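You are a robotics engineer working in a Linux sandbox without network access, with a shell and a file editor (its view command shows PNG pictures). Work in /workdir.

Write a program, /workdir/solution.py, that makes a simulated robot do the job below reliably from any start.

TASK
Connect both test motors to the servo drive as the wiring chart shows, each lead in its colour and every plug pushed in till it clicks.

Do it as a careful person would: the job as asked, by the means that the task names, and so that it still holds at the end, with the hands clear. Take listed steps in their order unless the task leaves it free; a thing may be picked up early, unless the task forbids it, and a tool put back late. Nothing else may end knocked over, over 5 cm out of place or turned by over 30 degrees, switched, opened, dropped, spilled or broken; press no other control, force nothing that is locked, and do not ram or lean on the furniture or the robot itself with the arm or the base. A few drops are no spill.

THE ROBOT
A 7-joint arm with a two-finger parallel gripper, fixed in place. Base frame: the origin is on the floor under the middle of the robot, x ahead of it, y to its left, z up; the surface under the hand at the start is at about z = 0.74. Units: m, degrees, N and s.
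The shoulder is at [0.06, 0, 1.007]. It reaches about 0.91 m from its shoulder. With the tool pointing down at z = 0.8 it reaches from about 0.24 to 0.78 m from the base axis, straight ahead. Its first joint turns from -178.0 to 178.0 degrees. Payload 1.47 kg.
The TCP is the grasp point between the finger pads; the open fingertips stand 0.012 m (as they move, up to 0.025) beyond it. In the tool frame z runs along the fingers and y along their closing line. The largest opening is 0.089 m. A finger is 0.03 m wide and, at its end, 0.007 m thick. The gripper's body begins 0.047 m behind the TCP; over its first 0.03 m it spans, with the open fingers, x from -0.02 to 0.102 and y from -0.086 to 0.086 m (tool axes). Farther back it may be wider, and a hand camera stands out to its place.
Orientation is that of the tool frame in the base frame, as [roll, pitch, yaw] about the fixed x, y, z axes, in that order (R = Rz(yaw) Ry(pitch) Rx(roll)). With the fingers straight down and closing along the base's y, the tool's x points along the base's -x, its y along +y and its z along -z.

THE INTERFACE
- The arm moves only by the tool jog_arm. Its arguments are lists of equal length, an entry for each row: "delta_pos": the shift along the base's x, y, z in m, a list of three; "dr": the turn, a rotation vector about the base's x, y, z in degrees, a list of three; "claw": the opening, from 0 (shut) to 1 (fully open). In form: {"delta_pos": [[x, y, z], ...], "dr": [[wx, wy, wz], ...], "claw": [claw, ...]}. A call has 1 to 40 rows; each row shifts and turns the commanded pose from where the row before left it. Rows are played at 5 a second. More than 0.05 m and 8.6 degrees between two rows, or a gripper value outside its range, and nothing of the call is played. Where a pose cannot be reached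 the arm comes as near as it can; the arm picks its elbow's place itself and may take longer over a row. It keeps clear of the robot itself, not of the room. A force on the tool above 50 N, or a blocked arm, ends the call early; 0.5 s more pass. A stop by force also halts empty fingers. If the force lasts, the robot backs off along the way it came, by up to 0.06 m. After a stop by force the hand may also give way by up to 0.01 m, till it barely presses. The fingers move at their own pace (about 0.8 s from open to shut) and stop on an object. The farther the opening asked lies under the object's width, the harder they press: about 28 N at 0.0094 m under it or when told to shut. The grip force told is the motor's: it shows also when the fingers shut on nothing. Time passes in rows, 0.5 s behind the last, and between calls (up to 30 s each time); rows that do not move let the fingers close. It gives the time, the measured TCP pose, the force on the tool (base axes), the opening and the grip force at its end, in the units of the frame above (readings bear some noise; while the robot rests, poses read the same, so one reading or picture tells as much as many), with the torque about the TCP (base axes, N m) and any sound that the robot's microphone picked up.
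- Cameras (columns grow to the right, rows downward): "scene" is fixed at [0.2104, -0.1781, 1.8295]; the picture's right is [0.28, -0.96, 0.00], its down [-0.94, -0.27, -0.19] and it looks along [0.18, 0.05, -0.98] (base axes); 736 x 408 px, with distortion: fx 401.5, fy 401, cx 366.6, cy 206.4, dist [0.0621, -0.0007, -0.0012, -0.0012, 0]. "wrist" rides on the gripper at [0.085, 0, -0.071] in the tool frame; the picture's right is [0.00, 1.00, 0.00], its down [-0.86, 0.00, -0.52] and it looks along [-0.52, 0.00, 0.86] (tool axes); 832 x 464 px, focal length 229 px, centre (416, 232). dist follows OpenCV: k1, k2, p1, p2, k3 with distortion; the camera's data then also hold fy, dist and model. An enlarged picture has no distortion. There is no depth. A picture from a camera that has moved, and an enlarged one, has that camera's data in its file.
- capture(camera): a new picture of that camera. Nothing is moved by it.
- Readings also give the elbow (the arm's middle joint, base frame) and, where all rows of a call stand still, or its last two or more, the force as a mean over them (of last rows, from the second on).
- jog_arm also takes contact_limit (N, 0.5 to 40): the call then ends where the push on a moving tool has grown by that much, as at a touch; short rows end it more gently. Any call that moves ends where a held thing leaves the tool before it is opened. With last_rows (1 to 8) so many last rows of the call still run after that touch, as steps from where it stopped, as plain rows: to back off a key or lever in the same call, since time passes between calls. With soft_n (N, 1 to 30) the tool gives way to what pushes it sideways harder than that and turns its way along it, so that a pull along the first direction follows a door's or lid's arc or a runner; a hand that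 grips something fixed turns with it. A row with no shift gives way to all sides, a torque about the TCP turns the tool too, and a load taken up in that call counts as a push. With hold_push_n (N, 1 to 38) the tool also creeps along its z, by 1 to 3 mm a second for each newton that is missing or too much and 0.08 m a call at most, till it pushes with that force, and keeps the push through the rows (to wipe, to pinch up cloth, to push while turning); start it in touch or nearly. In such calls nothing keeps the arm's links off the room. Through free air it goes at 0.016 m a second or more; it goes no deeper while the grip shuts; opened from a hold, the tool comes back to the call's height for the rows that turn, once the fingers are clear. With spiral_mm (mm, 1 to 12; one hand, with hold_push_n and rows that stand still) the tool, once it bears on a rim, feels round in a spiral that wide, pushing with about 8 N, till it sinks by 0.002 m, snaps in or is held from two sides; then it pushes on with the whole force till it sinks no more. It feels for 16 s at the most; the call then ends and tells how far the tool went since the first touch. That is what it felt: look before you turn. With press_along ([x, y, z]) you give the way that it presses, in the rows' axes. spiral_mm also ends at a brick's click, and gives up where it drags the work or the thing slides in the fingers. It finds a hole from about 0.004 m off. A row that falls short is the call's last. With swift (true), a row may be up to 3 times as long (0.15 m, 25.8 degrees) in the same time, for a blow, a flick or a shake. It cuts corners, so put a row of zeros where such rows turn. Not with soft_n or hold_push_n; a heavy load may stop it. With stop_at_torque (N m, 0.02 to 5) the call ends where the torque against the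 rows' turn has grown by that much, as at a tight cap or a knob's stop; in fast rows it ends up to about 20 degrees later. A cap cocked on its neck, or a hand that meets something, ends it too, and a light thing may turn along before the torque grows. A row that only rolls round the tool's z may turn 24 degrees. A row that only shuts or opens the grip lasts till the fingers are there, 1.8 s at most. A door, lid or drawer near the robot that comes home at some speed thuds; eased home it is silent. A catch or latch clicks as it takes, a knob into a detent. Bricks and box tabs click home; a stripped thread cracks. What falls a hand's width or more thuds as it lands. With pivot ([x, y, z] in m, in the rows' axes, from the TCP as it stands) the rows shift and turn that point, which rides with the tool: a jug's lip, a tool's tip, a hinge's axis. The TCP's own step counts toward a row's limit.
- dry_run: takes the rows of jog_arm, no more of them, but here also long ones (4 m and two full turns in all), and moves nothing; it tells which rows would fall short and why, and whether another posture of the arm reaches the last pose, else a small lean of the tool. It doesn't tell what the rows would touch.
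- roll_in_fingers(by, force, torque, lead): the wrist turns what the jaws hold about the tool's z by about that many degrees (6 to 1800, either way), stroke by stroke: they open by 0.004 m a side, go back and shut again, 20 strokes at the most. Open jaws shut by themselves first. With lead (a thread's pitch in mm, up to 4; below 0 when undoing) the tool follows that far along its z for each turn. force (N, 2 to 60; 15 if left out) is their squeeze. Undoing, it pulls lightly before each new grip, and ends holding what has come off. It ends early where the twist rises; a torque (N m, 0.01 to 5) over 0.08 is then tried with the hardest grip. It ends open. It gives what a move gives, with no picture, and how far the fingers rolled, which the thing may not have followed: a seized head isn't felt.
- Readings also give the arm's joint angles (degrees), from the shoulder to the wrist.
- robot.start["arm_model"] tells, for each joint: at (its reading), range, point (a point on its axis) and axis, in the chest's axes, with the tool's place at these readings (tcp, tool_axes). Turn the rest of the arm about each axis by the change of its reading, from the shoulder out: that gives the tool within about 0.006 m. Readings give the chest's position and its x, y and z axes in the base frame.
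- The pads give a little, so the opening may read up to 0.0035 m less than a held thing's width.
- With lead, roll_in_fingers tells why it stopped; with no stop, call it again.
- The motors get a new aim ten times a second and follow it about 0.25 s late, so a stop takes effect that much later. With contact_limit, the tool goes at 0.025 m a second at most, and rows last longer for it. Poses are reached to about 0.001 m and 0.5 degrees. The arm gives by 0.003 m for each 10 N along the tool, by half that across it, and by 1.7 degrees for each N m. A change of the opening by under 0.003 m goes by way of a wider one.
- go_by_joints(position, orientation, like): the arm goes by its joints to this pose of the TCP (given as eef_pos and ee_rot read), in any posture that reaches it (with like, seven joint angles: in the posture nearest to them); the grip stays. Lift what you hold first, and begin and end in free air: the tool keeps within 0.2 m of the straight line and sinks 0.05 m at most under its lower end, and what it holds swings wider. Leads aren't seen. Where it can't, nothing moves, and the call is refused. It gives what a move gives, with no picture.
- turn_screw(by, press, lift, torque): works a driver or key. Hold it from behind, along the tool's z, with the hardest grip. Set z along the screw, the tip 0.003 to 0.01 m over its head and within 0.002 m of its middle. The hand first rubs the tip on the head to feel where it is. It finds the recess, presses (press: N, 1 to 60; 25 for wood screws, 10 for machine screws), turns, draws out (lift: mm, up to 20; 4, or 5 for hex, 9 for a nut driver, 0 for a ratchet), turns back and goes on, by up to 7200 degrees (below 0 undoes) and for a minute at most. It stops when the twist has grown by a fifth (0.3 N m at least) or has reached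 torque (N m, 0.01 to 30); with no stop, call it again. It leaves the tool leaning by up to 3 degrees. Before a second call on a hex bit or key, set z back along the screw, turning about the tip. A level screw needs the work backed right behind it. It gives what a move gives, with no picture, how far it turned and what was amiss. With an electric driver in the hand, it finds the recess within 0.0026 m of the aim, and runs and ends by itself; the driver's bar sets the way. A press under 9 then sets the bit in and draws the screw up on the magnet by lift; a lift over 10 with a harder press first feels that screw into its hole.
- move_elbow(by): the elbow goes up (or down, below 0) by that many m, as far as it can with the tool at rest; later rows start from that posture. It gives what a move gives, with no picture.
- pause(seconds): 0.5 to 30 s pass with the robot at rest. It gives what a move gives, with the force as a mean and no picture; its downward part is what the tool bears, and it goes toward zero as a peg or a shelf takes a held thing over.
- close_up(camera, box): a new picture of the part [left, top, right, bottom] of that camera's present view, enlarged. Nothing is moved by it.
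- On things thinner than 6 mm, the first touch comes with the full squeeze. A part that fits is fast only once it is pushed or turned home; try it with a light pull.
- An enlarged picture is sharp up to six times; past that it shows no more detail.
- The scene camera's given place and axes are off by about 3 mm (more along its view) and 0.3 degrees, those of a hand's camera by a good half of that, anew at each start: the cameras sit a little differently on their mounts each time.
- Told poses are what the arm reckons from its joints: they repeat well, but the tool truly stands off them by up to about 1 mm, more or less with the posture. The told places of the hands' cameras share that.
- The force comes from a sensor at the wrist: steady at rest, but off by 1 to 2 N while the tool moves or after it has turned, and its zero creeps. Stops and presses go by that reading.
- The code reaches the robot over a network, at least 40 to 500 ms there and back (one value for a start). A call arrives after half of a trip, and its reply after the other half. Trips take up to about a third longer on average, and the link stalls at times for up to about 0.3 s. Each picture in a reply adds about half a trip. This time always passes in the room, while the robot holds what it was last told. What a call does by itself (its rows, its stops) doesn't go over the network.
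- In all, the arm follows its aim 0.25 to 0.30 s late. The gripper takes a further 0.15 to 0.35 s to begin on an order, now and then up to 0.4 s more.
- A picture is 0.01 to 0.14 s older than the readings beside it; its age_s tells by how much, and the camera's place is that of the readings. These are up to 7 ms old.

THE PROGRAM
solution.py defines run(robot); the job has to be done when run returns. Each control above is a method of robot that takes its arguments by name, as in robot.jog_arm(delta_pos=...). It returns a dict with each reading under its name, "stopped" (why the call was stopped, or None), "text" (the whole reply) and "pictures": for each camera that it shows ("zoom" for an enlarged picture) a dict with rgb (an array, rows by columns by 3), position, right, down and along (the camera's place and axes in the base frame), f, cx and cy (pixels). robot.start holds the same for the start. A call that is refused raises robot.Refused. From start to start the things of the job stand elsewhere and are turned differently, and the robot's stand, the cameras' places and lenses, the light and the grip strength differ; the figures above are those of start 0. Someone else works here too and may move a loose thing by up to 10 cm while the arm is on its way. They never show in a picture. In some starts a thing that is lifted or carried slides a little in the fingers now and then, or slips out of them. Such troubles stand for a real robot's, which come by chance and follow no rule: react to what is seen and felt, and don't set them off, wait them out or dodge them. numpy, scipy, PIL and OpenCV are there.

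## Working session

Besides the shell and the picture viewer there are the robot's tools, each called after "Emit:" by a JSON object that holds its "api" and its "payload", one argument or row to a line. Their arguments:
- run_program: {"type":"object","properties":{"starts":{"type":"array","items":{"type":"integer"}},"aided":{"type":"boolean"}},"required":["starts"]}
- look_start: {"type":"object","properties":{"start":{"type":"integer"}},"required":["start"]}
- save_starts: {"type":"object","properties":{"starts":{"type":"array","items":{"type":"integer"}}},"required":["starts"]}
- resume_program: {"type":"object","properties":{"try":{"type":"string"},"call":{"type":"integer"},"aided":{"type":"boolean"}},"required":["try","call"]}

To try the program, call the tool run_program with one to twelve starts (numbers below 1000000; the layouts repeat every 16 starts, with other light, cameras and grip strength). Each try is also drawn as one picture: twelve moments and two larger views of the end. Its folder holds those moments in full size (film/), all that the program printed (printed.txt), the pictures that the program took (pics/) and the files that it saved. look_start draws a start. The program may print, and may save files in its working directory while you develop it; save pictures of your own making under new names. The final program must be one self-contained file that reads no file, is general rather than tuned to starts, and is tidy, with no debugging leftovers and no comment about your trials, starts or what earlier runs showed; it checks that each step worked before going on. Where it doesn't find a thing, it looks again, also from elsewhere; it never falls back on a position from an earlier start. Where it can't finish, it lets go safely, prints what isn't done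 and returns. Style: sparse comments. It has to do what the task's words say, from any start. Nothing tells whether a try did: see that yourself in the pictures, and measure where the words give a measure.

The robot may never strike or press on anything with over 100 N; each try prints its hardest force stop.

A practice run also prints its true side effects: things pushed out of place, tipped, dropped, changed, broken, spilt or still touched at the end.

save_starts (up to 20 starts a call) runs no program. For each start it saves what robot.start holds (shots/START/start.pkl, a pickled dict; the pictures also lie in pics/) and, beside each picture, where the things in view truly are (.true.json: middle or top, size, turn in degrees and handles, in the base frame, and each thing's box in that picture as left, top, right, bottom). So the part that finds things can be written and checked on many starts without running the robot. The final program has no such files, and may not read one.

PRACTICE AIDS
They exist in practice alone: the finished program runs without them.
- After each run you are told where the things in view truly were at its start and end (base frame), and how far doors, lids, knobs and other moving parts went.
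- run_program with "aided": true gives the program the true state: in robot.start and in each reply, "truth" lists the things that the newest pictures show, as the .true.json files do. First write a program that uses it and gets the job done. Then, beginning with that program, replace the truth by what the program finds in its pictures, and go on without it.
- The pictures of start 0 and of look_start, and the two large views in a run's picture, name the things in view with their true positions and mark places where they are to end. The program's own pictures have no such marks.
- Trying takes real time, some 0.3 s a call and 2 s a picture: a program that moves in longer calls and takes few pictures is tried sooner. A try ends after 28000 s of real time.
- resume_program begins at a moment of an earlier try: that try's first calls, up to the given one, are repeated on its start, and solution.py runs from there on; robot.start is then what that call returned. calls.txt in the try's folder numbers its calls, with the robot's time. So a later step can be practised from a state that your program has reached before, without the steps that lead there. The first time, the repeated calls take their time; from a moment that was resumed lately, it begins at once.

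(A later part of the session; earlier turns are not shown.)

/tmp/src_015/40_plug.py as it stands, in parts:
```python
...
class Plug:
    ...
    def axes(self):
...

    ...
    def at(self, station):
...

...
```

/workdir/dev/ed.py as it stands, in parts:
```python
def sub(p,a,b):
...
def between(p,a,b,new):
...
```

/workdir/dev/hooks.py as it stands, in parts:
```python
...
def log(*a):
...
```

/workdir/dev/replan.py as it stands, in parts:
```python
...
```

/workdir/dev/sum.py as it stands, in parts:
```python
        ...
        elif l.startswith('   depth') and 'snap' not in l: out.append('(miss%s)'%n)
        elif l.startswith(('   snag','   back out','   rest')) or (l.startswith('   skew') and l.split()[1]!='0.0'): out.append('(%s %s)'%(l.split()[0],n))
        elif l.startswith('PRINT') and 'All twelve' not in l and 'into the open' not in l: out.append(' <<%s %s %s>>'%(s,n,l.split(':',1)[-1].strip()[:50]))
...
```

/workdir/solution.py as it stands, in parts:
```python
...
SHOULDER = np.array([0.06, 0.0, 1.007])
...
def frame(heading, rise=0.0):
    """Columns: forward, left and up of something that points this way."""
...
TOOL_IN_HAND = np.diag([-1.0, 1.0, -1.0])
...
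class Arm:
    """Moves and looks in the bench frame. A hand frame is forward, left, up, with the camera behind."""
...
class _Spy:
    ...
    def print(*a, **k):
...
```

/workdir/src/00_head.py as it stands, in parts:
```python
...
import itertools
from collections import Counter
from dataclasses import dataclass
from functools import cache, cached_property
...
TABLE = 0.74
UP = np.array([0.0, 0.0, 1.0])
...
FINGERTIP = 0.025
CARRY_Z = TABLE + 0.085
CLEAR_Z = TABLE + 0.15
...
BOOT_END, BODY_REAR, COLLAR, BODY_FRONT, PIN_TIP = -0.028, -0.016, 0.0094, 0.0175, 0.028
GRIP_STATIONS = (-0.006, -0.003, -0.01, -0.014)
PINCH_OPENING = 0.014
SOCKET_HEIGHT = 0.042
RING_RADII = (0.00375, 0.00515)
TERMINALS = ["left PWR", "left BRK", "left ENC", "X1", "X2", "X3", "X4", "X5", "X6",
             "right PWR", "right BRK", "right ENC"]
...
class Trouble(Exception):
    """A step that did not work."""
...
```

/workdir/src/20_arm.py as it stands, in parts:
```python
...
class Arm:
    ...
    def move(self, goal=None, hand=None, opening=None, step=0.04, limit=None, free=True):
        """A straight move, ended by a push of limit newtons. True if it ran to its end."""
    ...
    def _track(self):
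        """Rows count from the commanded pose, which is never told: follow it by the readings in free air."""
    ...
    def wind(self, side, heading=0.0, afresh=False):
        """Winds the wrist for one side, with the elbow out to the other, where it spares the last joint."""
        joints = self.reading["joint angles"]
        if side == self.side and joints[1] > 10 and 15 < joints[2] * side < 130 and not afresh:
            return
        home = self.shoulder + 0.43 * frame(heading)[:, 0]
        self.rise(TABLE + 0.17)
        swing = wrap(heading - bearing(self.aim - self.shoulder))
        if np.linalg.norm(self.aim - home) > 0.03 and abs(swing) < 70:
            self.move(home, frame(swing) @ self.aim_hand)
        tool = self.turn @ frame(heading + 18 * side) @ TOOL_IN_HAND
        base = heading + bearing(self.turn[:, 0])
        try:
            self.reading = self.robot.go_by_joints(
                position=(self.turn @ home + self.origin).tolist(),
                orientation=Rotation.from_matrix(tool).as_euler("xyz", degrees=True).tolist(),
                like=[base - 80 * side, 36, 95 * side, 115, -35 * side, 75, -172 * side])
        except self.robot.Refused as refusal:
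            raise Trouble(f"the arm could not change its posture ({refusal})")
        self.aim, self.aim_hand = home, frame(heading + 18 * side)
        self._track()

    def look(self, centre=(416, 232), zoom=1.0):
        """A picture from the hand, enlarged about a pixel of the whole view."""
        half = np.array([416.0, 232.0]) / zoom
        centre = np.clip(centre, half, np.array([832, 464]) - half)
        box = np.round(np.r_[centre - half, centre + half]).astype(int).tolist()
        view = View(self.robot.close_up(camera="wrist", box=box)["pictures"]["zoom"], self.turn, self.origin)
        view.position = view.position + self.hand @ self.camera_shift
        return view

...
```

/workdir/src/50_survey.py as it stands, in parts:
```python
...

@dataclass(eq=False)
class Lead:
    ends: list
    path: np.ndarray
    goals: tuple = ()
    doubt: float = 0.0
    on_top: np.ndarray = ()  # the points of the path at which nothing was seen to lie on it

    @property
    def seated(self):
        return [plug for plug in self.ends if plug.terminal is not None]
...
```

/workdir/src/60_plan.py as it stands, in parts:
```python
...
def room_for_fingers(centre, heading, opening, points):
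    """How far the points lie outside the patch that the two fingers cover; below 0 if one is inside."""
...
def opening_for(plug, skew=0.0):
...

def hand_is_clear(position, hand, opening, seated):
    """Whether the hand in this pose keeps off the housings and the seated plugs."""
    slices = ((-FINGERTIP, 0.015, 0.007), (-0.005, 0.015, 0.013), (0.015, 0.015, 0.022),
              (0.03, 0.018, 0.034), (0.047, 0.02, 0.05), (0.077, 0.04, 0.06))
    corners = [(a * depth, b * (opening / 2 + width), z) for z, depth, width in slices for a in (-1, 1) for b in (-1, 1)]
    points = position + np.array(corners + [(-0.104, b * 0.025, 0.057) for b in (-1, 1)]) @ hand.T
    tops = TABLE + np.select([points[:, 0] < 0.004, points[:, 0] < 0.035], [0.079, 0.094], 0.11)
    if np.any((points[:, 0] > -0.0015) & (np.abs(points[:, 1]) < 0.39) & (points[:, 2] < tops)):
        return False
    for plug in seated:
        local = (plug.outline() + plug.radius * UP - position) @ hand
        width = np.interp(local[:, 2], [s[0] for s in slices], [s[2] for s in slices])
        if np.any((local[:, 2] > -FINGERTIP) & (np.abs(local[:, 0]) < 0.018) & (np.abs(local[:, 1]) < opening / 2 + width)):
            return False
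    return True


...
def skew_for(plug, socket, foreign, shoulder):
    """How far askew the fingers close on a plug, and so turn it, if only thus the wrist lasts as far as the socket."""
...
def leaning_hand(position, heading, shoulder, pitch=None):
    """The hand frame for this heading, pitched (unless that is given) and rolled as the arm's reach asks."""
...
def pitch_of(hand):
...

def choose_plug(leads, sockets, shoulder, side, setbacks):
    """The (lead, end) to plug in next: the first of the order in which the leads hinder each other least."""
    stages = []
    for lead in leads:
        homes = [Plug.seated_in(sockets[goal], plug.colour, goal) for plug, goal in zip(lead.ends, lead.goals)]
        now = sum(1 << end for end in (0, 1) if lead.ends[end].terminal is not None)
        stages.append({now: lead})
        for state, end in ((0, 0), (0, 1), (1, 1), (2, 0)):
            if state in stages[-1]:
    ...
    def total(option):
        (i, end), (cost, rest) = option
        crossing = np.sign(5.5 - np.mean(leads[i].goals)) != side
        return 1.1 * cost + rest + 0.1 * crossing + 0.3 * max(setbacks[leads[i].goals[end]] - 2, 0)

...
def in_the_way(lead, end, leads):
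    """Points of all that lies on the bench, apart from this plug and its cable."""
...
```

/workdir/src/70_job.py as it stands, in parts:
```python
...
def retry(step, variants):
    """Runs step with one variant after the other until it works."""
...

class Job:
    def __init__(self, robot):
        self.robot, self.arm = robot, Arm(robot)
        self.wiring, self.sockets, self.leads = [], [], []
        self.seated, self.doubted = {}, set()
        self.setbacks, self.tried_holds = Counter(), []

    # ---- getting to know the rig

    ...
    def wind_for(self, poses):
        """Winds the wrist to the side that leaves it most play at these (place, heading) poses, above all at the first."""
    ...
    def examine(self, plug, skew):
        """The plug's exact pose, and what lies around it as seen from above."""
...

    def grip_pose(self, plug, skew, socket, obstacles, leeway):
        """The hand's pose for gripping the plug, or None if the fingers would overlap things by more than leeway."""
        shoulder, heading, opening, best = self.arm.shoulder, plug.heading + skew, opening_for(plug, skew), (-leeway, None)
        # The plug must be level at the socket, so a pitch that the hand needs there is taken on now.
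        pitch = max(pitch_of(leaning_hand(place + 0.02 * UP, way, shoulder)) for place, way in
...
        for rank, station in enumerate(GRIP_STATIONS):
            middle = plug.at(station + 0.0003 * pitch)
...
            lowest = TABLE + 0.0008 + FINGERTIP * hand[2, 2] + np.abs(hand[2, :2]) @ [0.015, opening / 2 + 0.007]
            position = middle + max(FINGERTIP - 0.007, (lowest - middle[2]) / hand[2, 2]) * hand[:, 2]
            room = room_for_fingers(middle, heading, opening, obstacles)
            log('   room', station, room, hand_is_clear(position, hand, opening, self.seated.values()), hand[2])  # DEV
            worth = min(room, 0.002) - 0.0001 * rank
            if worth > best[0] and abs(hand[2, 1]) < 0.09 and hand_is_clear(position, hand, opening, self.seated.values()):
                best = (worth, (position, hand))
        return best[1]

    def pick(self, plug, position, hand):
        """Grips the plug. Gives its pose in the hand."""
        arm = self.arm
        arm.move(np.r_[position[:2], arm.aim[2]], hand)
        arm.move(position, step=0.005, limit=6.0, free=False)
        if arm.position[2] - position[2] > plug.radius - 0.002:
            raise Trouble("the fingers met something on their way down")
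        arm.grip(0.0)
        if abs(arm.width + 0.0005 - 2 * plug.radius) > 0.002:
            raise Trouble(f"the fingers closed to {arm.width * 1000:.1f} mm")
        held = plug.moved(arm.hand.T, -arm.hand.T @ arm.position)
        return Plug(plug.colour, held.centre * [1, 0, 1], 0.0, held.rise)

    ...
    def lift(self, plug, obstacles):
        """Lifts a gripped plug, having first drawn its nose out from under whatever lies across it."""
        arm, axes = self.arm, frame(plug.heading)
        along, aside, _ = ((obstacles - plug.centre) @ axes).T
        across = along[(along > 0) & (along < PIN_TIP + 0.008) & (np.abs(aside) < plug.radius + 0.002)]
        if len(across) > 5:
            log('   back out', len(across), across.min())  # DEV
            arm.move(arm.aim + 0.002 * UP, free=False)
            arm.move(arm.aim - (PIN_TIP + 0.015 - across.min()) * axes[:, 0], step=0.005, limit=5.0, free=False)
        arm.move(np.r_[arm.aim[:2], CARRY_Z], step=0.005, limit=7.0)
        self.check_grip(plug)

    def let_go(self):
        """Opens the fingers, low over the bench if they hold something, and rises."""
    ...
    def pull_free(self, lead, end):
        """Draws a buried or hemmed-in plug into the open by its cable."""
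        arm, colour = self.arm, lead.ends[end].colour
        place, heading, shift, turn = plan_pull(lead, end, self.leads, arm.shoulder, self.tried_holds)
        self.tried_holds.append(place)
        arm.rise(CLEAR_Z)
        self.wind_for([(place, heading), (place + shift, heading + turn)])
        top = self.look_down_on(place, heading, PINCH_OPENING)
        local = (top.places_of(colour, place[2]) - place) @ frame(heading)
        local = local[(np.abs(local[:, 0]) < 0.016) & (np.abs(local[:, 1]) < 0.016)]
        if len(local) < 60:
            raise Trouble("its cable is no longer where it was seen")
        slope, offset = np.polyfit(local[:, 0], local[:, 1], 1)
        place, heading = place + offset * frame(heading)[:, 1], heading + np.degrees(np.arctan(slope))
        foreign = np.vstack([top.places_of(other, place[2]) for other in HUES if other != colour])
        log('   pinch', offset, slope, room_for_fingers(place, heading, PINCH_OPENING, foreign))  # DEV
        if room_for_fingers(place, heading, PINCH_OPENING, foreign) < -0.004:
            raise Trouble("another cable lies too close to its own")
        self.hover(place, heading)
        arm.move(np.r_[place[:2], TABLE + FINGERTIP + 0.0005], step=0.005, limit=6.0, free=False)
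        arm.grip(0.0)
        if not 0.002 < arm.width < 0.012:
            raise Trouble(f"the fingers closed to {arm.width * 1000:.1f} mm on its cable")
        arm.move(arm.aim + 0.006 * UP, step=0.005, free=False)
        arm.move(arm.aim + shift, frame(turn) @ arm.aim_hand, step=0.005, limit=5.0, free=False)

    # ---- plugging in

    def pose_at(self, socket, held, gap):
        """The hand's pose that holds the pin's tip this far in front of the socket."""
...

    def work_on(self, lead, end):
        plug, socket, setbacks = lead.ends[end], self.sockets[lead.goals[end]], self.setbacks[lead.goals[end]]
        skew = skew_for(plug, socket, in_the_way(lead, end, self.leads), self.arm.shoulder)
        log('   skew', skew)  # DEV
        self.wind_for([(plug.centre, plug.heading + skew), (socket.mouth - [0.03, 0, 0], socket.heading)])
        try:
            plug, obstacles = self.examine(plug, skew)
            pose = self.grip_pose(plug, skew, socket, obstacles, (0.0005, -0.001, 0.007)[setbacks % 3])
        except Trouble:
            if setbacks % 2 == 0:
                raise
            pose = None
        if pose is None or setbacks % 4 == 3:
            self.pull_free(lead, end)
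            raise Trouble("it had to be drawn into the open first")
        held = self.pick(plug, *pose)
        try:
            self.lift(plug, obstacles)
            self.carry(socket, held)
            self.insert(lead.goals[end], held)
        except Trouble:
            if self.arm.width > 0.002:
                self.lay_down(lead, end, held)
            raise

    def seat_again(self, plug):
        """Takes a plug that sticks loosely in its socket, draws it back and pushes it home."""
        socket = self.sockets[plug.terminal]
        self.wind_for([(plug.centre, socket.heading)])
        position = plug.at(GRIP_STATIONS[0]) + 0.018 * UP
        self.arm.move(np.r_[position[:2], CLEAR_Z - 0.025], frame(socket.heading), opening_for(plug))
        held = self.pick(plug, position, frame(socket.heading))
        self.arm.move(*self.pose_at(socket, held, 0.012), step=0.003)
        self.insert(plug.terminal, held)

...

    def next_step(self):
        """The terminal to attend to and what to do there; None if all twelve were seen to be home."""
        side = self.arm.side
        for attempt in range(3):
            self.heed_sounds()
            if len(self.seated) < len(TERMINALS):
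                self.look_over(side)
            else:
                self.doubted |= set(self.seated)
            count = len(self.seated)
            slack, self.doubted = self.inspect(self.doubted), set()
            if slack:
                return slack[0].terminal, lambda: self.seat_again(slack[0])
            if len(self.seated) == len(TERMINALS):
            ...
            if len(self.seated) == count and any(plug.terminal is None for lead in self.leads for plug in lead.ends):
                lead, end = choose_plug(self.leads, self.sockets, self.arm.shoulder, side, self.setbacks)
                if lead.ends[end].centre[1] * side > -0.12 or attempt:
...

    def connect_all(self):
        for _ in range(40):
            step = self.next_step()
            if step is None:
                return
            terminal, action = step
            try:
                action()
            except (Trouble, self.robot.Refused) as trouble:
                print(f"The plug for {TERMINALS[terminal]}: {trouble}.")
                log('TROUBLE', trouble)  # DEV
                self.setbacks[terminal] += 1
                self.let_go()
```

View /workdir/v/a.png

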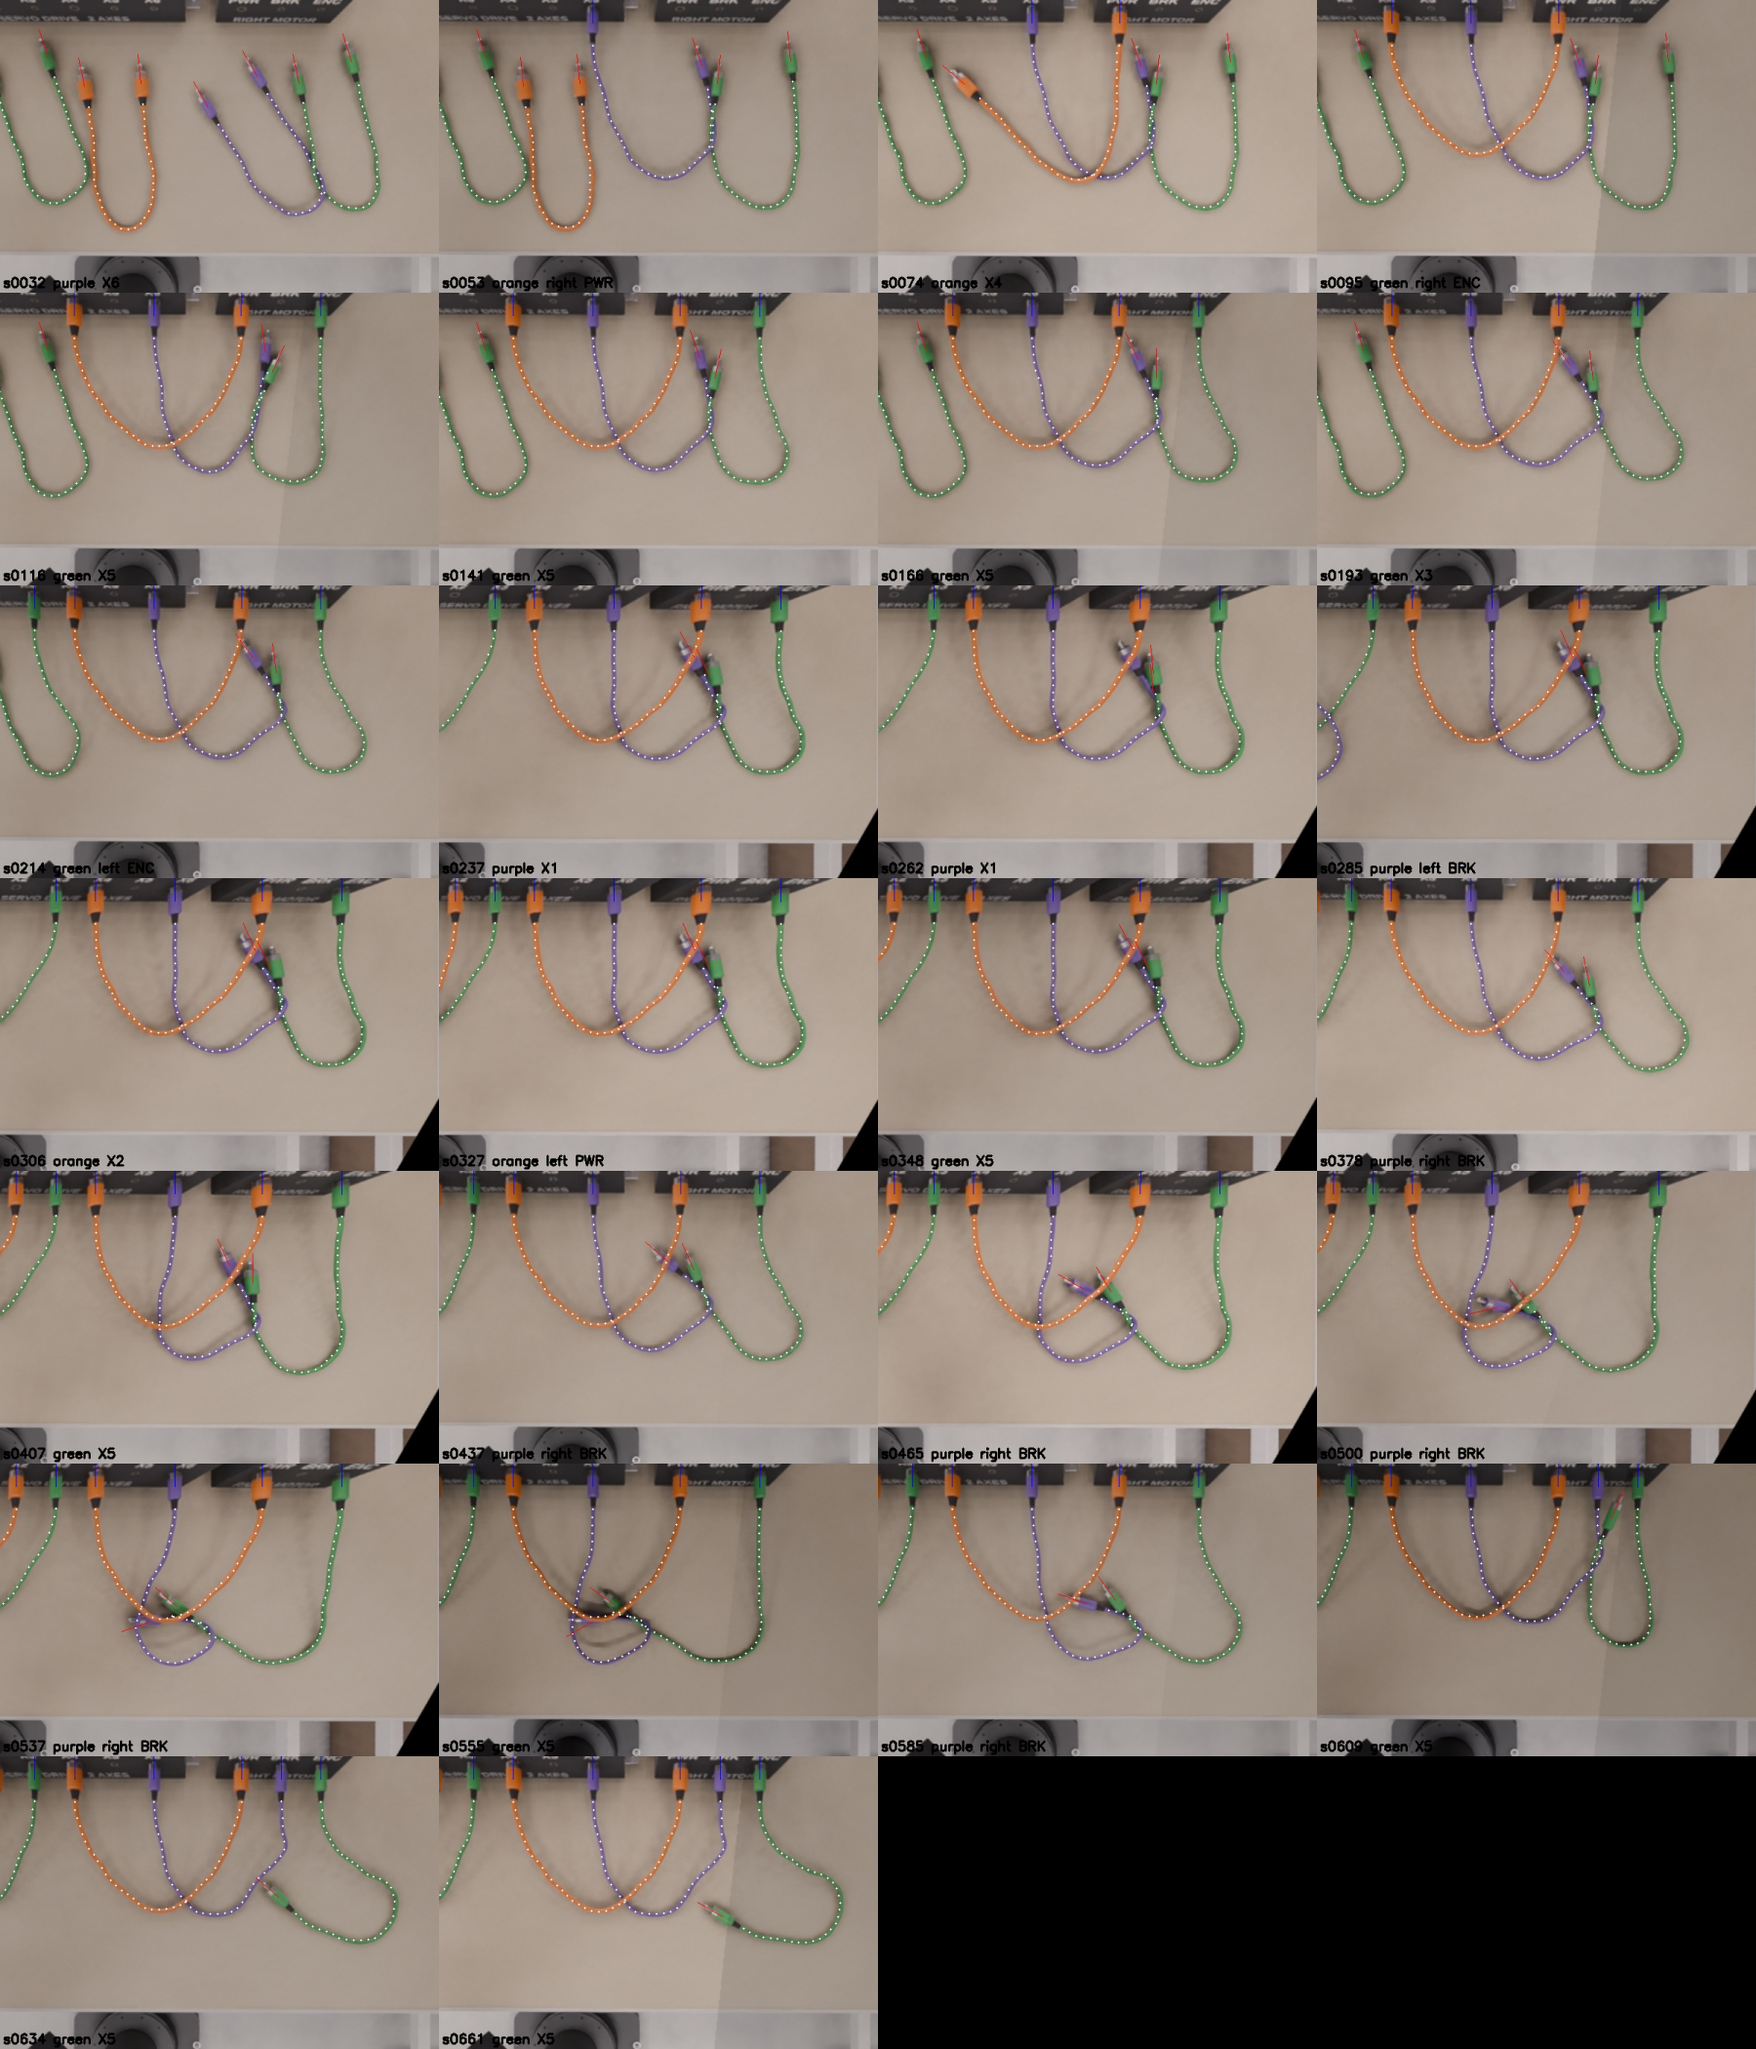

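```bash
cd /workdir && cat src/*.py | grep -v '# DEV$' > solution.py && cat >> solution.py <<'E'

def run(robot):
    arm = Arm(robot)
    def go(side, z, like, r=0.43, h=18):
        tool = frame(h * side) @ TOOL_IN_HAND
        try:
            rep = robot.go_by_joints(position=(SHOULDER + [r, 0, z]).tolist(), orientation=Rotation.from_matrix(tool).as_euler("xyz", degrees=True).tolist(), like=like)
            print('ok', side, z, rep['t'], [int(j) for j in rep['joint angles']], rep['elbow']); return True
        except robot.Refused as e:
            print('no', side, z, e); return False
    full = lambda s: [-80 * s, 36, 95 * s, 115, -35 * s, 75, -172 * s]
    for _ in range(3):
        if go(1, 0, full(1)): return
    go(1, 0, [0, 0, 0, 115, 0, 65, -160])
    go(1, 0, full(1))
    go(-1, 0, [0, 0, 0, 115, 0, 65, 160])
    go(-1, 0, full(-1))
E
```

```text
(no output)
```

Emit:
{"api": "resume_program", "payload": {
  "try": "017_start51",
  "call": 184
}}

```text
start 51: the program ran to its end; ended at 332 s after 1 calls; force stops 0; side effects: none; picture: runs/018_start51/film.png
truly, at the start (base frame, m): purple brake lead middle [0.376, 0.158, 0.743]; purple plug middle [0.49, 0.209, 0.746], turned -85.0 degrees; purple plug middle [0.497, 0.13, 0.746], turned -85.0 degrees; orange power lead middle [0.395, 0.369, 0.744]; orange plug middle [0.516, 0.393, 0.748], turned -98.0 degrees; orange plug middle [0.505, 0.314, 0.748], turned -98.0 degrees; green encoder lead middle [0.404, 0.065, 0.743]; green plug middle [0.526, 0.095, 0.746], turned -94.0 degrees; green plug middle [0.517, 0.019, 0.746], turned -95.0 degrees; orange power lead middle [0.383, -0.016, 0.746]; orange plug middle [0.502, -0.042, 0.748], turned -120.0 degrees;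 orange plug middle [0.471, -0.102, 0.748], turned -117.0 degrees; green encoder lead middle [0.4, -0.373, 0.743]; green plug middle [0.504, -0.306, 0.746], turned -76.0 degrees; green plug middle [0.524, -0.383, 0.746], turned -76.0 degrees; purple brake lead middle [0.361, -0.178, 0.743]
truly, at the end (base frame, m): purple brake lead middle [0.376, 0.158, 0.743]; purple plug middle [0.49, 0.209, 0.746], turned -85.0 degrees; purple plug middle [0.497, 0.13, 0.746], turned -85.0 degrees; orange power lead middle [0.395, 0.369, 0.744]; orange plug middle [0.516, 0.393, 0.748], turned -98.0 degrees; orange plug middle [0.505, 0.314, 0.748], turned -98.0 degrees; green encoder lead middle [0.404, 0.065, 0.743]; green plug middle [0.526, 0.095, 0.746], turned -94.0 degrees; green plug middle [0.517, 0.019, 0.746], turned -95.0 degrees; orange power lead middle [0.468, -0.143, 0.763]; orange plug middle [0.573, -0.038, 0.782], turned -89.0 degrees; orange plug middle [0.573, -0.248, 0.782], turned -90.0 degrees; green encoder lead middle [0.476, -0.219, 0.767]; green plug middle [0.573, -0.088, 0.782], turned -89.0 degrees; green plug middle [0.573, -0.347, 0.782], turned -91.0 degrees; purple brake lead middle [0.467, -0.227, 0.768]
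ok 1 0 331.6 [-94, 37, 111, 117, -34, 79, -169] [0.0959, -0.165, 1.2521]
```

```bash
cd /workdir && python3 dev/seq.py 017_start47 l 0 700; grep "^   pull\|^   pinch" runs/017_start47/log.txt; grep "^   survey" runs/017_start43/log.txt
```

```text
   pull 0.0125 [-0.2374, 0.2089, 0.743] 85.2226 [0.0182, -0.1034, 0.0] 1.3569 7 -0.0007 0.0083 1523.425
   pinch -0.0022 -0.0286 0.0243
   pull 0.014 [-0.2085, 0.1521, 0.743] 62.8838 [-0.065, 0.0, 0.0] 26.633 5 0.0016 0.0158 1241.5765
   pinch -0.0017 0.0134 0.0103
   pull 0.0217 [-0.1913, 0.0744, 0.743] 26.1013 [-0.0148, -0.0837, 0.0] 27.9892 5 0.0016 0.0197 336.371
   pinch -0.0012 -0.0305 0.0084
   pull 0.0125 [-0.2014, 0.2312, 0.743] 43.7551 [-0.0804, -0.0675, 0.0] 39.5214 4 -0.0061 0.0162 439.8282
   pinch -0.0006 0.0067 -0.0014
   pull 0.0112 [-0.1989, 0.2277, 0.743] 47.2307 [-0.0425, -0.0736, 0.0] 21.4414 4 -0.0071 0.0244 253.1648
   pinch -0.0016 0.0422 0.0097
   survey s0032 363/0.61 380/-0.08 378/0.18 370/0.30 378/-0.07 376/-0.17 set()
   survey s0035 366/0.38 383/-0.05 378/0.18 370/0.30 378/-0.07 376/-0.17 set()
   survey s0056 361/0.57 383/0.02 380/0.19 373/0.03 376/-0.18 376/-0.13 set()
   survey s0059 363/0.29 388/0.03 380/0.19 373/0.03 376/-0.18 376/-0.13 set()
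   survey s0080 362/0.62 384/0.07 379/0.19 371/0.18 376/-0.18 377/-0.16 set()
   survey s0083 360/0.29 384/0.09 379/0.19 371/0.18 376/-0.18 377/-0.16 set()
   survey s0108 361/0.57 385/0.08 381/0.20 366/0.00 377/-0.18 376/-0.16 set()
   survey s0111 363/0.26 384/0.09 381/0.20 366/0.00 377/-0.18 376/-0.16 set()
   survey s0132 361/0.58 383/0.10 378/0.22 380/0.02 376/-0.18 377/-0.16 set()
   survey s0135 363/0.25 382/0.09 378/0.22 380/0.02 376/-0.18 377/-0.16 set()
   survey s0156 359/0.62 382/0.11 378/0.20 381/0.02 377/-0.18 376/-0.17 set()
   survey s0159 363/0.26 382/0.11 378/0.20 381/0.02 377/-0.18 376/-0.17 set()
   survey s0180 361/0.55 379/0.06 379/0.20 380/0.00 376/-0.19 381/0.03 set()
   survey s0183 364/0.31 380/0.06 379/0.20 380/0.00 376/-0.19 381/0.03 set()
   survey s0204 361/0.60 377/0.11 378/0.16 383/0.05 376/-0.18 383/0.26 set()
   survey s0207 365/0.26 378/0.13 378/0.16 383/0.05 376/-0.18 383/0.26 set()
   survey s0212 369/0.16 380/0.01 379/0.08 382/0.00 375/-0.17 384/0.14 set()
   survey s0233 368/0.18 380/0.00 378/0.01 383/0.00 376/-0.15 385/0.15 set()
   survey s0254 369/0.20 380/0.00 377/0.03 383/0.00 376/-0.20 384/0.17 set()
   survey s0275 369/0.18 381/0.00 379/0.03 385/0.00 382/-0.01 384/0.10 set()
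   survey s0298 368/0.15 382/0.00 377/0.02 384/0.00 381/0.05 384/0.11 set()
   survey s0319 381/0.05 380/0.00 378/0.04 384/0.00 381/0.16 384/0.13 set()
```

View /workdir/v/a.png

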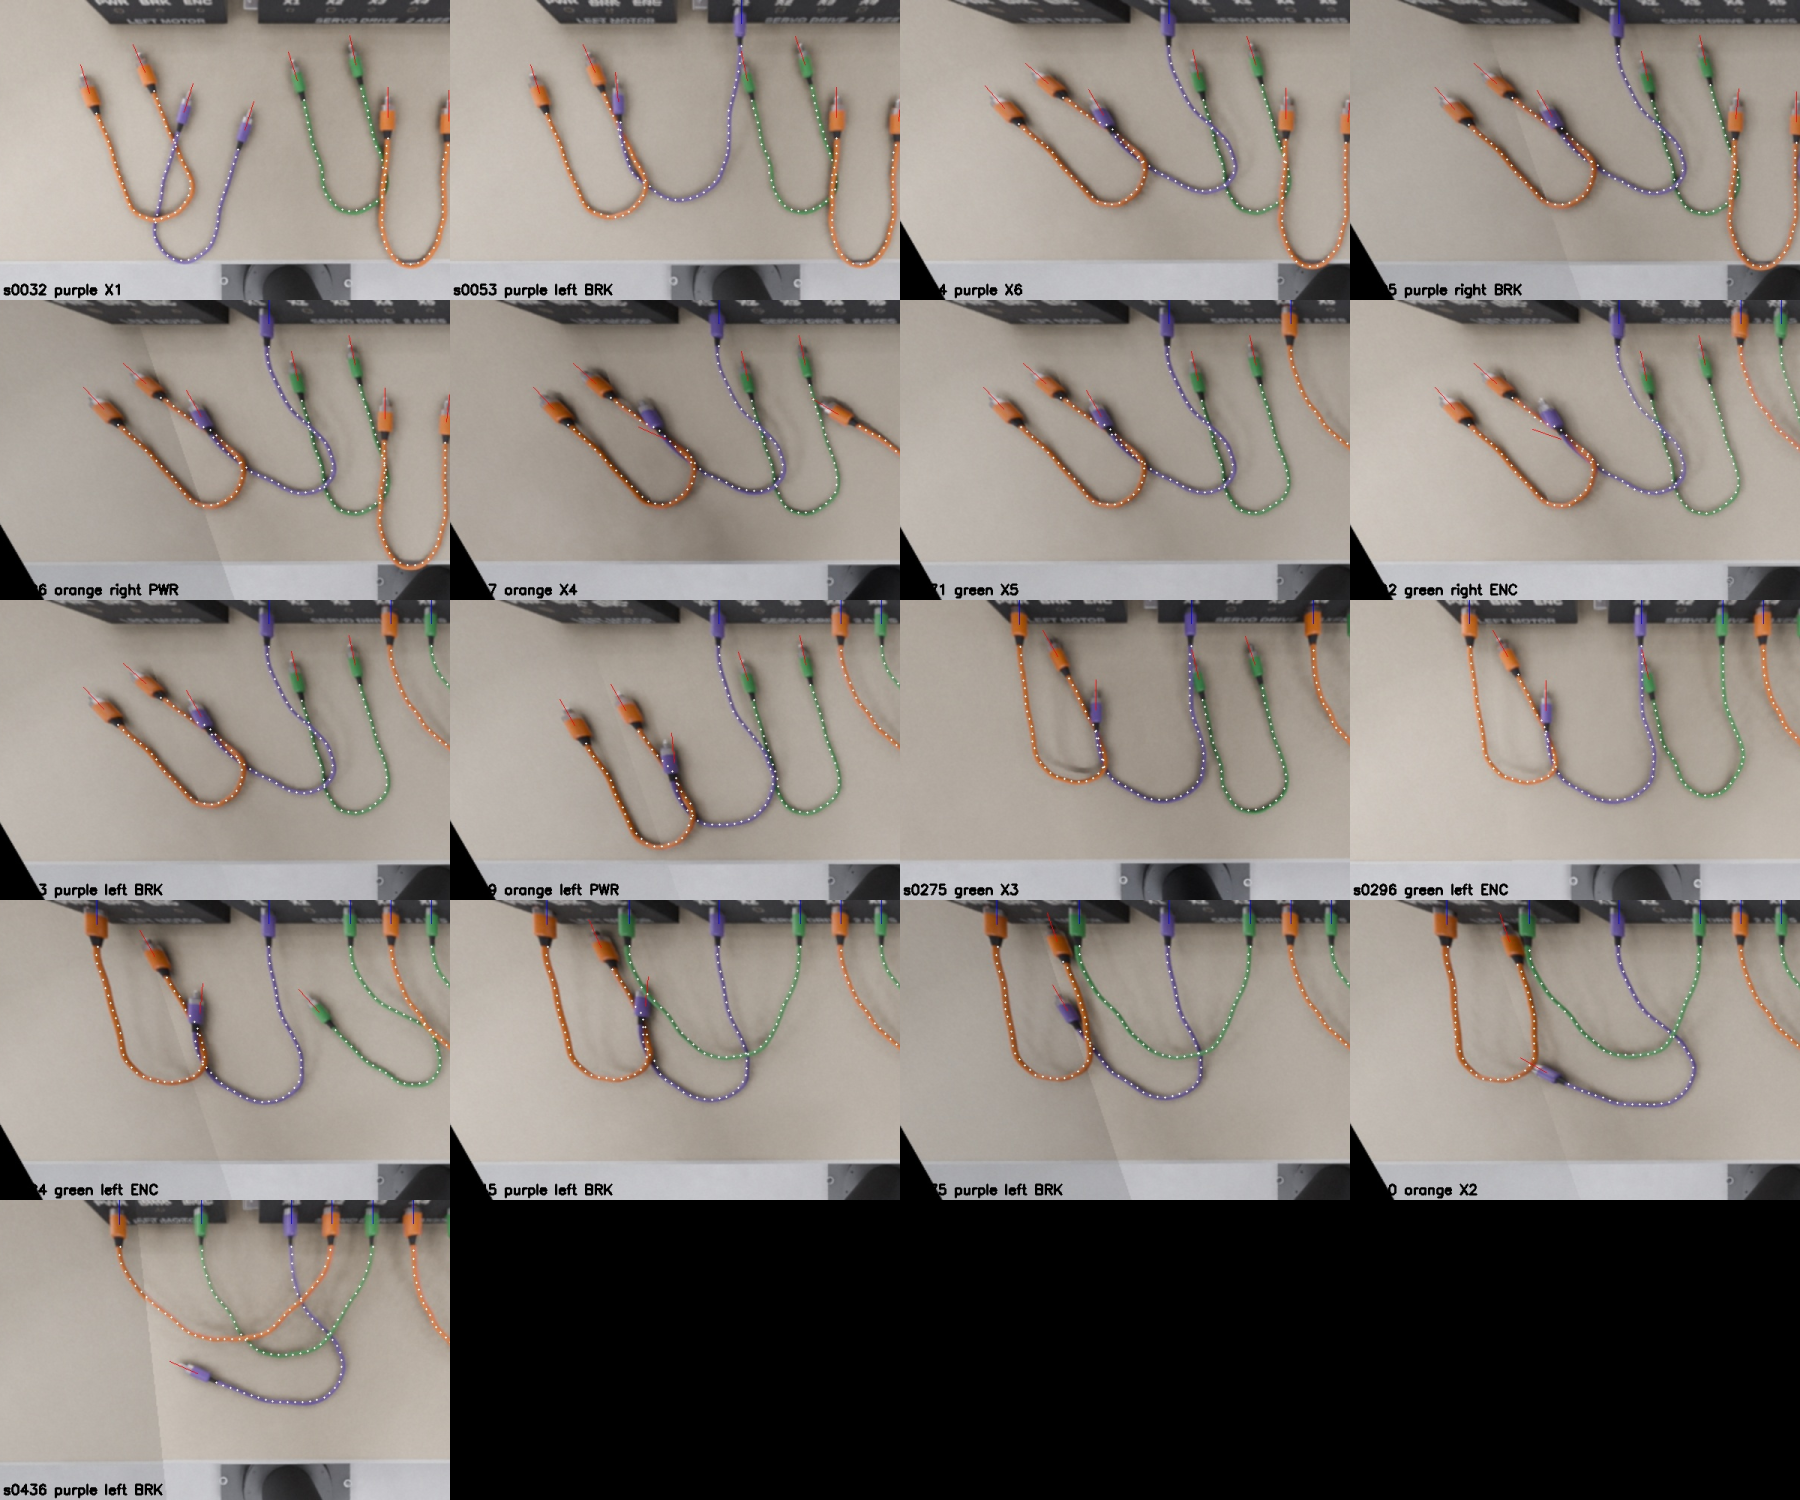

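```bash
cd /workdir && cat > /tmp/e.py <<'E'
exec(open('/workdir/dev/ed.py').read())
sub('00_head.py','''PINCH_OPENING = 0.014
''','''# Ways to a grip: its station, the one at which the fingers come down, and their share of the opening there.
DIRECT_WAYS = [(station, station, 1.0) for station in GRIP_STATIONS]
SLIDING_WAYS = [(-0.013, -0.021, 1.0), (-0.006, 0.004, 1.0), (-0.013, -0.027, 1.0), (-0.006, 0.014, 1.0),
                (-0.006, 0.025, 1.0), (-0.006, 0.037, 0.6), (-0.006, 0.048, 0.15)]
PINCH_OPENING = 0.014
''')
sub('00_head.py','from collections import Counter\n','from collections import defaultdict\n')
between('20_arm.py','''        try:
            self.reading = self.robot.go_by_joints(''','''    def look(self''','''        for goal in home + np.outer((0.0, -0.02, 0.02, -0.04, 0.04, -0.06, 0.06), UP):
            with suppress(self.robot.Refused):
                self.reading = self.robot.go_by_joints(
                    position=(self.turn @ goal + self.origin).tolist(),
                    orientation=Rotation.from_matrix(tool).as_euler("xyz", degrees=True).tolist(),
                    like=[base - 80 * side, 36, 95 * side, 115, -35 * side, 75, -172 * side])
                self.aim, self.aim_hand = goal, frame(heading + 18 * side)
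                self._track()
                return
            log('   refused')  # DEV
        raise Trouble("the arm found no way to another posture")

''')
sub('00_head.py','from dataclasses','from contextlib import suppress\nfrom dataclasses')
between('70_job.py','    def grip_pose(','''        arm.grip(0.0)
        if abs(arm.width''','''    def plan_grip(self, plug, skew, socket, obstacles, ways, least_room):
        """The best of these ways to grip the plug, or None if none leaves the fingers that much room."""
        shoulder, heading, opening, best = self.arm.shoulder, plug.heading + skew, opening_for(plug, skew), (-1.0, None)
        # The plug must be level at the socket, so a pitch that the hand needs there is taken on now.
        pitch = max(pitch_of(leaning_hand(place + 0.02 * UP, way, shoulder)) for place, way in
                    ((plug.centre, heading), (socket.mouth - [0.016, 0, 0], socket.heading)))
        for rank, (station, entry, share) in enumerate(ways):
            middle, run_up = plug.at(station + 0.0003 * pitch), (entry - station) * frame(plug.heading)[:, 0]
            hand = leaning_hand(middle + 0.02 * UP, heading, shoulder, pitch)
            lowest = TABLE + 0.0008 + FINGERTIP * hand[2, 2] + np.abs(hand[2, :2]) @ [0.015, opening / 2 + 0.007]
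            position = middle + max(FINGERTIP - 0.007, (lowest - middle[2]) / hand[2, 2]) * hand[:, 2]
            room = room_for_fingers(middle + run_up, heading, share * opening, obstacles)
            clear = all(hand_is_clear(place, hand, opening, self.seated.values()) for place in (position, position + run_up))
            log('   room', entry, room, clear, hand[2])  # DEV
            worth = min(room, 0.003) - 0.00015 * rank
            if clear and room >= least_room and worth > best[0] and abs(hand[2, 1]) < 0.09:
                best = (worth, Grip(position, hand, opening, position + run_up, share * opening))
        return best[1]

    def pick(self, plug, grip):
        """Grips the plug, sliding along it first if that is needed to ease its neighbours aside. Gives its pose in the hand."""
        arm = self.arm
        arm.move(np.r_[grip.entry[:2], arm.aim[2]], grip.hand, grip.entry_opening)
        arm.move(grip.entry, step=0.005, limit=6.0, free=False)
        if arm.position[2] - grip.entry[2] > plug.radius - 0.002:
            raise Trouble("the fingers met something on their way down")
        if grip.entry_opening < grip.opening:
            arm.grip(grip.opening)
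        if not np.allclose(grip.entry, grip.position):
            log('   slide', (grip.entry - grip.position) @ plug.axes[:, 0])  # DEV
            arm.move(np.r_[grip.position[:2], arm.aim[2]], step=0.003, limit=5.0, free=False)
            if np.linalg.norm((arm.position - grip.position)[:2]) > 0.012:
                raise Trouble("the fingers could not get alongside it")
''')
sub('70_job.py','''class Job:''','''@dataclass
class Grip:
    position: np.ndarray
    hand: np.ndarray
    opening: float
    entry: np.ndarray
    entry_opening: float


class Job:''')
sub('70_job.py','self.setbacks, self.tried_holds = Counter(), []','self.attempts, self.tried_holds = defaultdict(list), []')
sub('70_job.py','''        across = along[(along > 0) & (along''','''        across = along[(along > (arm.aim - plug.centre) @ axes[:, 0]) & (along''')
between('70_job.py','    def work_on(','''        try:
            self.lift(''','''    def work_on(self, lead, end):
        plug, socket, attempts = lead.ends[end], self.sockets[lead.goals[end]], self.attempts[lead.goals[end]]
        skew = skew_for(plug, socket, in_the_way(lead, end, self.leads), self.arm.shoulder)
        log('   skew', skew)  # DEV
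        self.wind_for([(plug.centre, plug.heading + skew), (socket.mouth - [0.03, 0, 0], socket.heading)])
        try:
            plug, obstacles = self.examine(plug, skew)
            ways = DIRECT_WAYS if attempts[-1:] == ["grip"] else DIRECT_WAYS + SLIDING_WAYS
            grip = self.plan_grip(plug, skew, socket, obstacles, ways, -0.007 if attempts[-2:] == ["pull"] * 2 else 0.0005)
        except Trouble:
            attempts.append("look")
            if attempts[-2:] != ["look"] * 2:
                raise
            grip = None
        if grip is None or attempts[-3:] == ["grip"] * 3:
            attempts.append("pull")
            self.pull_free(lead, end)
            return
        attempts.append("grip")
        held = self.pick(plug, grip)
''')
sub('70_job.py','''frame(turn) @ arm.aim_hand, step=0.005, limit=5.0, free=False)
''','''frame(turn) @ arm.aim_hand, step=0.005, limit=5.0, free=False)
        self.let_go()
''')
between('70_job.py','''        position = plug.at(GRIP_STATIONS[0]) + 0.018''','''        self.arm.move(*self.pose_at(socket, held, 0.012), step=0.003)''','''        position, hand, opening = plug.at(GRIP_STATIONS[0]) + 0.018 * UP, frame(socket.heading), opening_for(plug)
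        self.arm.move(np.r_[position[:2], CLEAR_Z - 0.025], hand, opening)
        held = self.pick(plug, Grip(position, hand, opening, position, opening))
''')
sub('70_job.py','side, self.setbacks)','side, self.attempts)')
sub('60_plan.py','shoulder, side, setbacks):','shoulder, side, attempts):')
sub('60_plan.py','max(setbacks[leads[i].goals[end]] - 2, 0)','max(len(attempts[leads[i].goals[end]]) - 1, 0)')
between('70_job.py','    def connect_all(',None,'''    def connect_all(self):
        for _ in range(60):
            step = retry(self.next_step, [self.arm.side, -self.arm.side])
            if step is None:
                return
            terminal, action = step
            try:
                action()
            except (Trouble, self.robot.Refused) as trouble:
                print(f"The plug for {TERMINALS[terminal]}: {trouble}.")
                log('TROUBLE', trouble)  # DEV
                self.let_go()


''')
sub('70_job.py','''    def next_step(self):''','''    def next_step(self, side):''')
sub('70_job.py','''        side = self.arm.side
        for attempt in range(3):''','''        for attempt in range(3):''')
E
python3 /tmp/e.py && dev/build.sh && grep -n Counter src/*.py dev/*.py; sed -i "s/'   back out','   rest')/'   back out','   rest','   slide','   refused')/" dev/sum.py; sed -n '/def lift/,/check_grip/p' src/70_job.py
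```

```text
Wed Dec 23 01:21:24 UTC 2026
dev/first.py:17:    leads,sh=F[k]; choose_plug(leads,SOCK,sh,-1,Counter()); options,hind,stages=dev_pull['dp']
dev/replan.py:10:            choose_plug(leads,sockets_of(r),sh,-1,Counter()); print(time.time()-t); continue
    def lift(self, plug, obstacles):
        """Lifts a gripped plug, having first drawn its nose out from under whatever lies across it."""
        arm, axes = self.arm, frame(plug.heading)
        along, aside, _ = ((obstacles - plug.centre) @ axes).T
        across = along[(along > (arm.aim - plug.centre) @ axes[:, 0]) & (along < PIN_TIP + 0.008) & (np.abs(aside) < plug.radius + 0.002)]
        if len(across) > 5:
            log('   back out', len(across), across.min())  # DEV
            arm.move(arm.aim + 0.002 * UP, free=False)
            arm.move(arm.aim - (PIN_TIP + 0.015 - across.min()) * axes[:, 0], step=0.005, limit=5.0, free=False)
        arm.move(np.r_[arm.aim[:2], CARRY_Z], step=0.005, limit=7.0)
        self.check_grip(plug)
```

```bash
cd /workdir && cat > /tmp/e.py <<'E'
exec(open('/workdir/dev/ed.py').read())
sub('60_plan.py','def hand_is_clear(','''def crossing(plug, points, first, last):
    """The lowest station between these two at which something lies across the plug, or None."""
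    along, aside, _ = ((points - plug.centre) @ frame(plug.heading)).T
    near = (along > first) & (along < last) & (np.abs(aside) < plug.radius + 0.003)
    return along[near].min() if min(np.sum(aside[near] > 0), np.sum(aside[near] < 0)) > 3 else None


def hand_is_clear(''')
between('70_job.py','    def lift(','''        arm.move(np.r_[arm.aim[:2], CARRY_Z], step=0.005, limit=7.0)''','''    def lift(self, plug, grip, obstacles):
        """Lifts a gripped plug, having first drawn its nose out from under whatever lies across it."""
        arm, ahead = self.arm, frame(plug.heading)[:, 0]
        station = crossing(plug, obstacles, (grip.entry - plug.centre) @ ahead, PIN_TIP + 0.008)
        if station is not None:
            log('   back out', station)  # DEV
            arm.move(arm.aim + 0.002 * UP, free=False)
            arm.move(arm.aim - (PIN_TIP + 0.015 - max(station, 0.0)) * ahead, step=0.005, limit=5.0, free=False)
''')
sub('70_job.py','self.lift(plug, obstacles)','self.lift(plug, grip, obstacles)')
sub('70_job.py','''        for rank, (station, entry, share) in enumerate(ways):
''','''        for rank, (station, entry, share) in enumerate(ways):
            if entry > station and crossing(plug, obstacles, station - 0.008, entry) is not None:
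                continue  # that would draw a cable away from the rig, and perhaps its plug out
''')
E
python3 /tmp/e.py && sed -i 's/Counter()/defaultdict(list)/' dev/first.py dev/replan.py && dev/build.sh
```

```text
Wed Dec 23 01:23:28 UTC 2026
```

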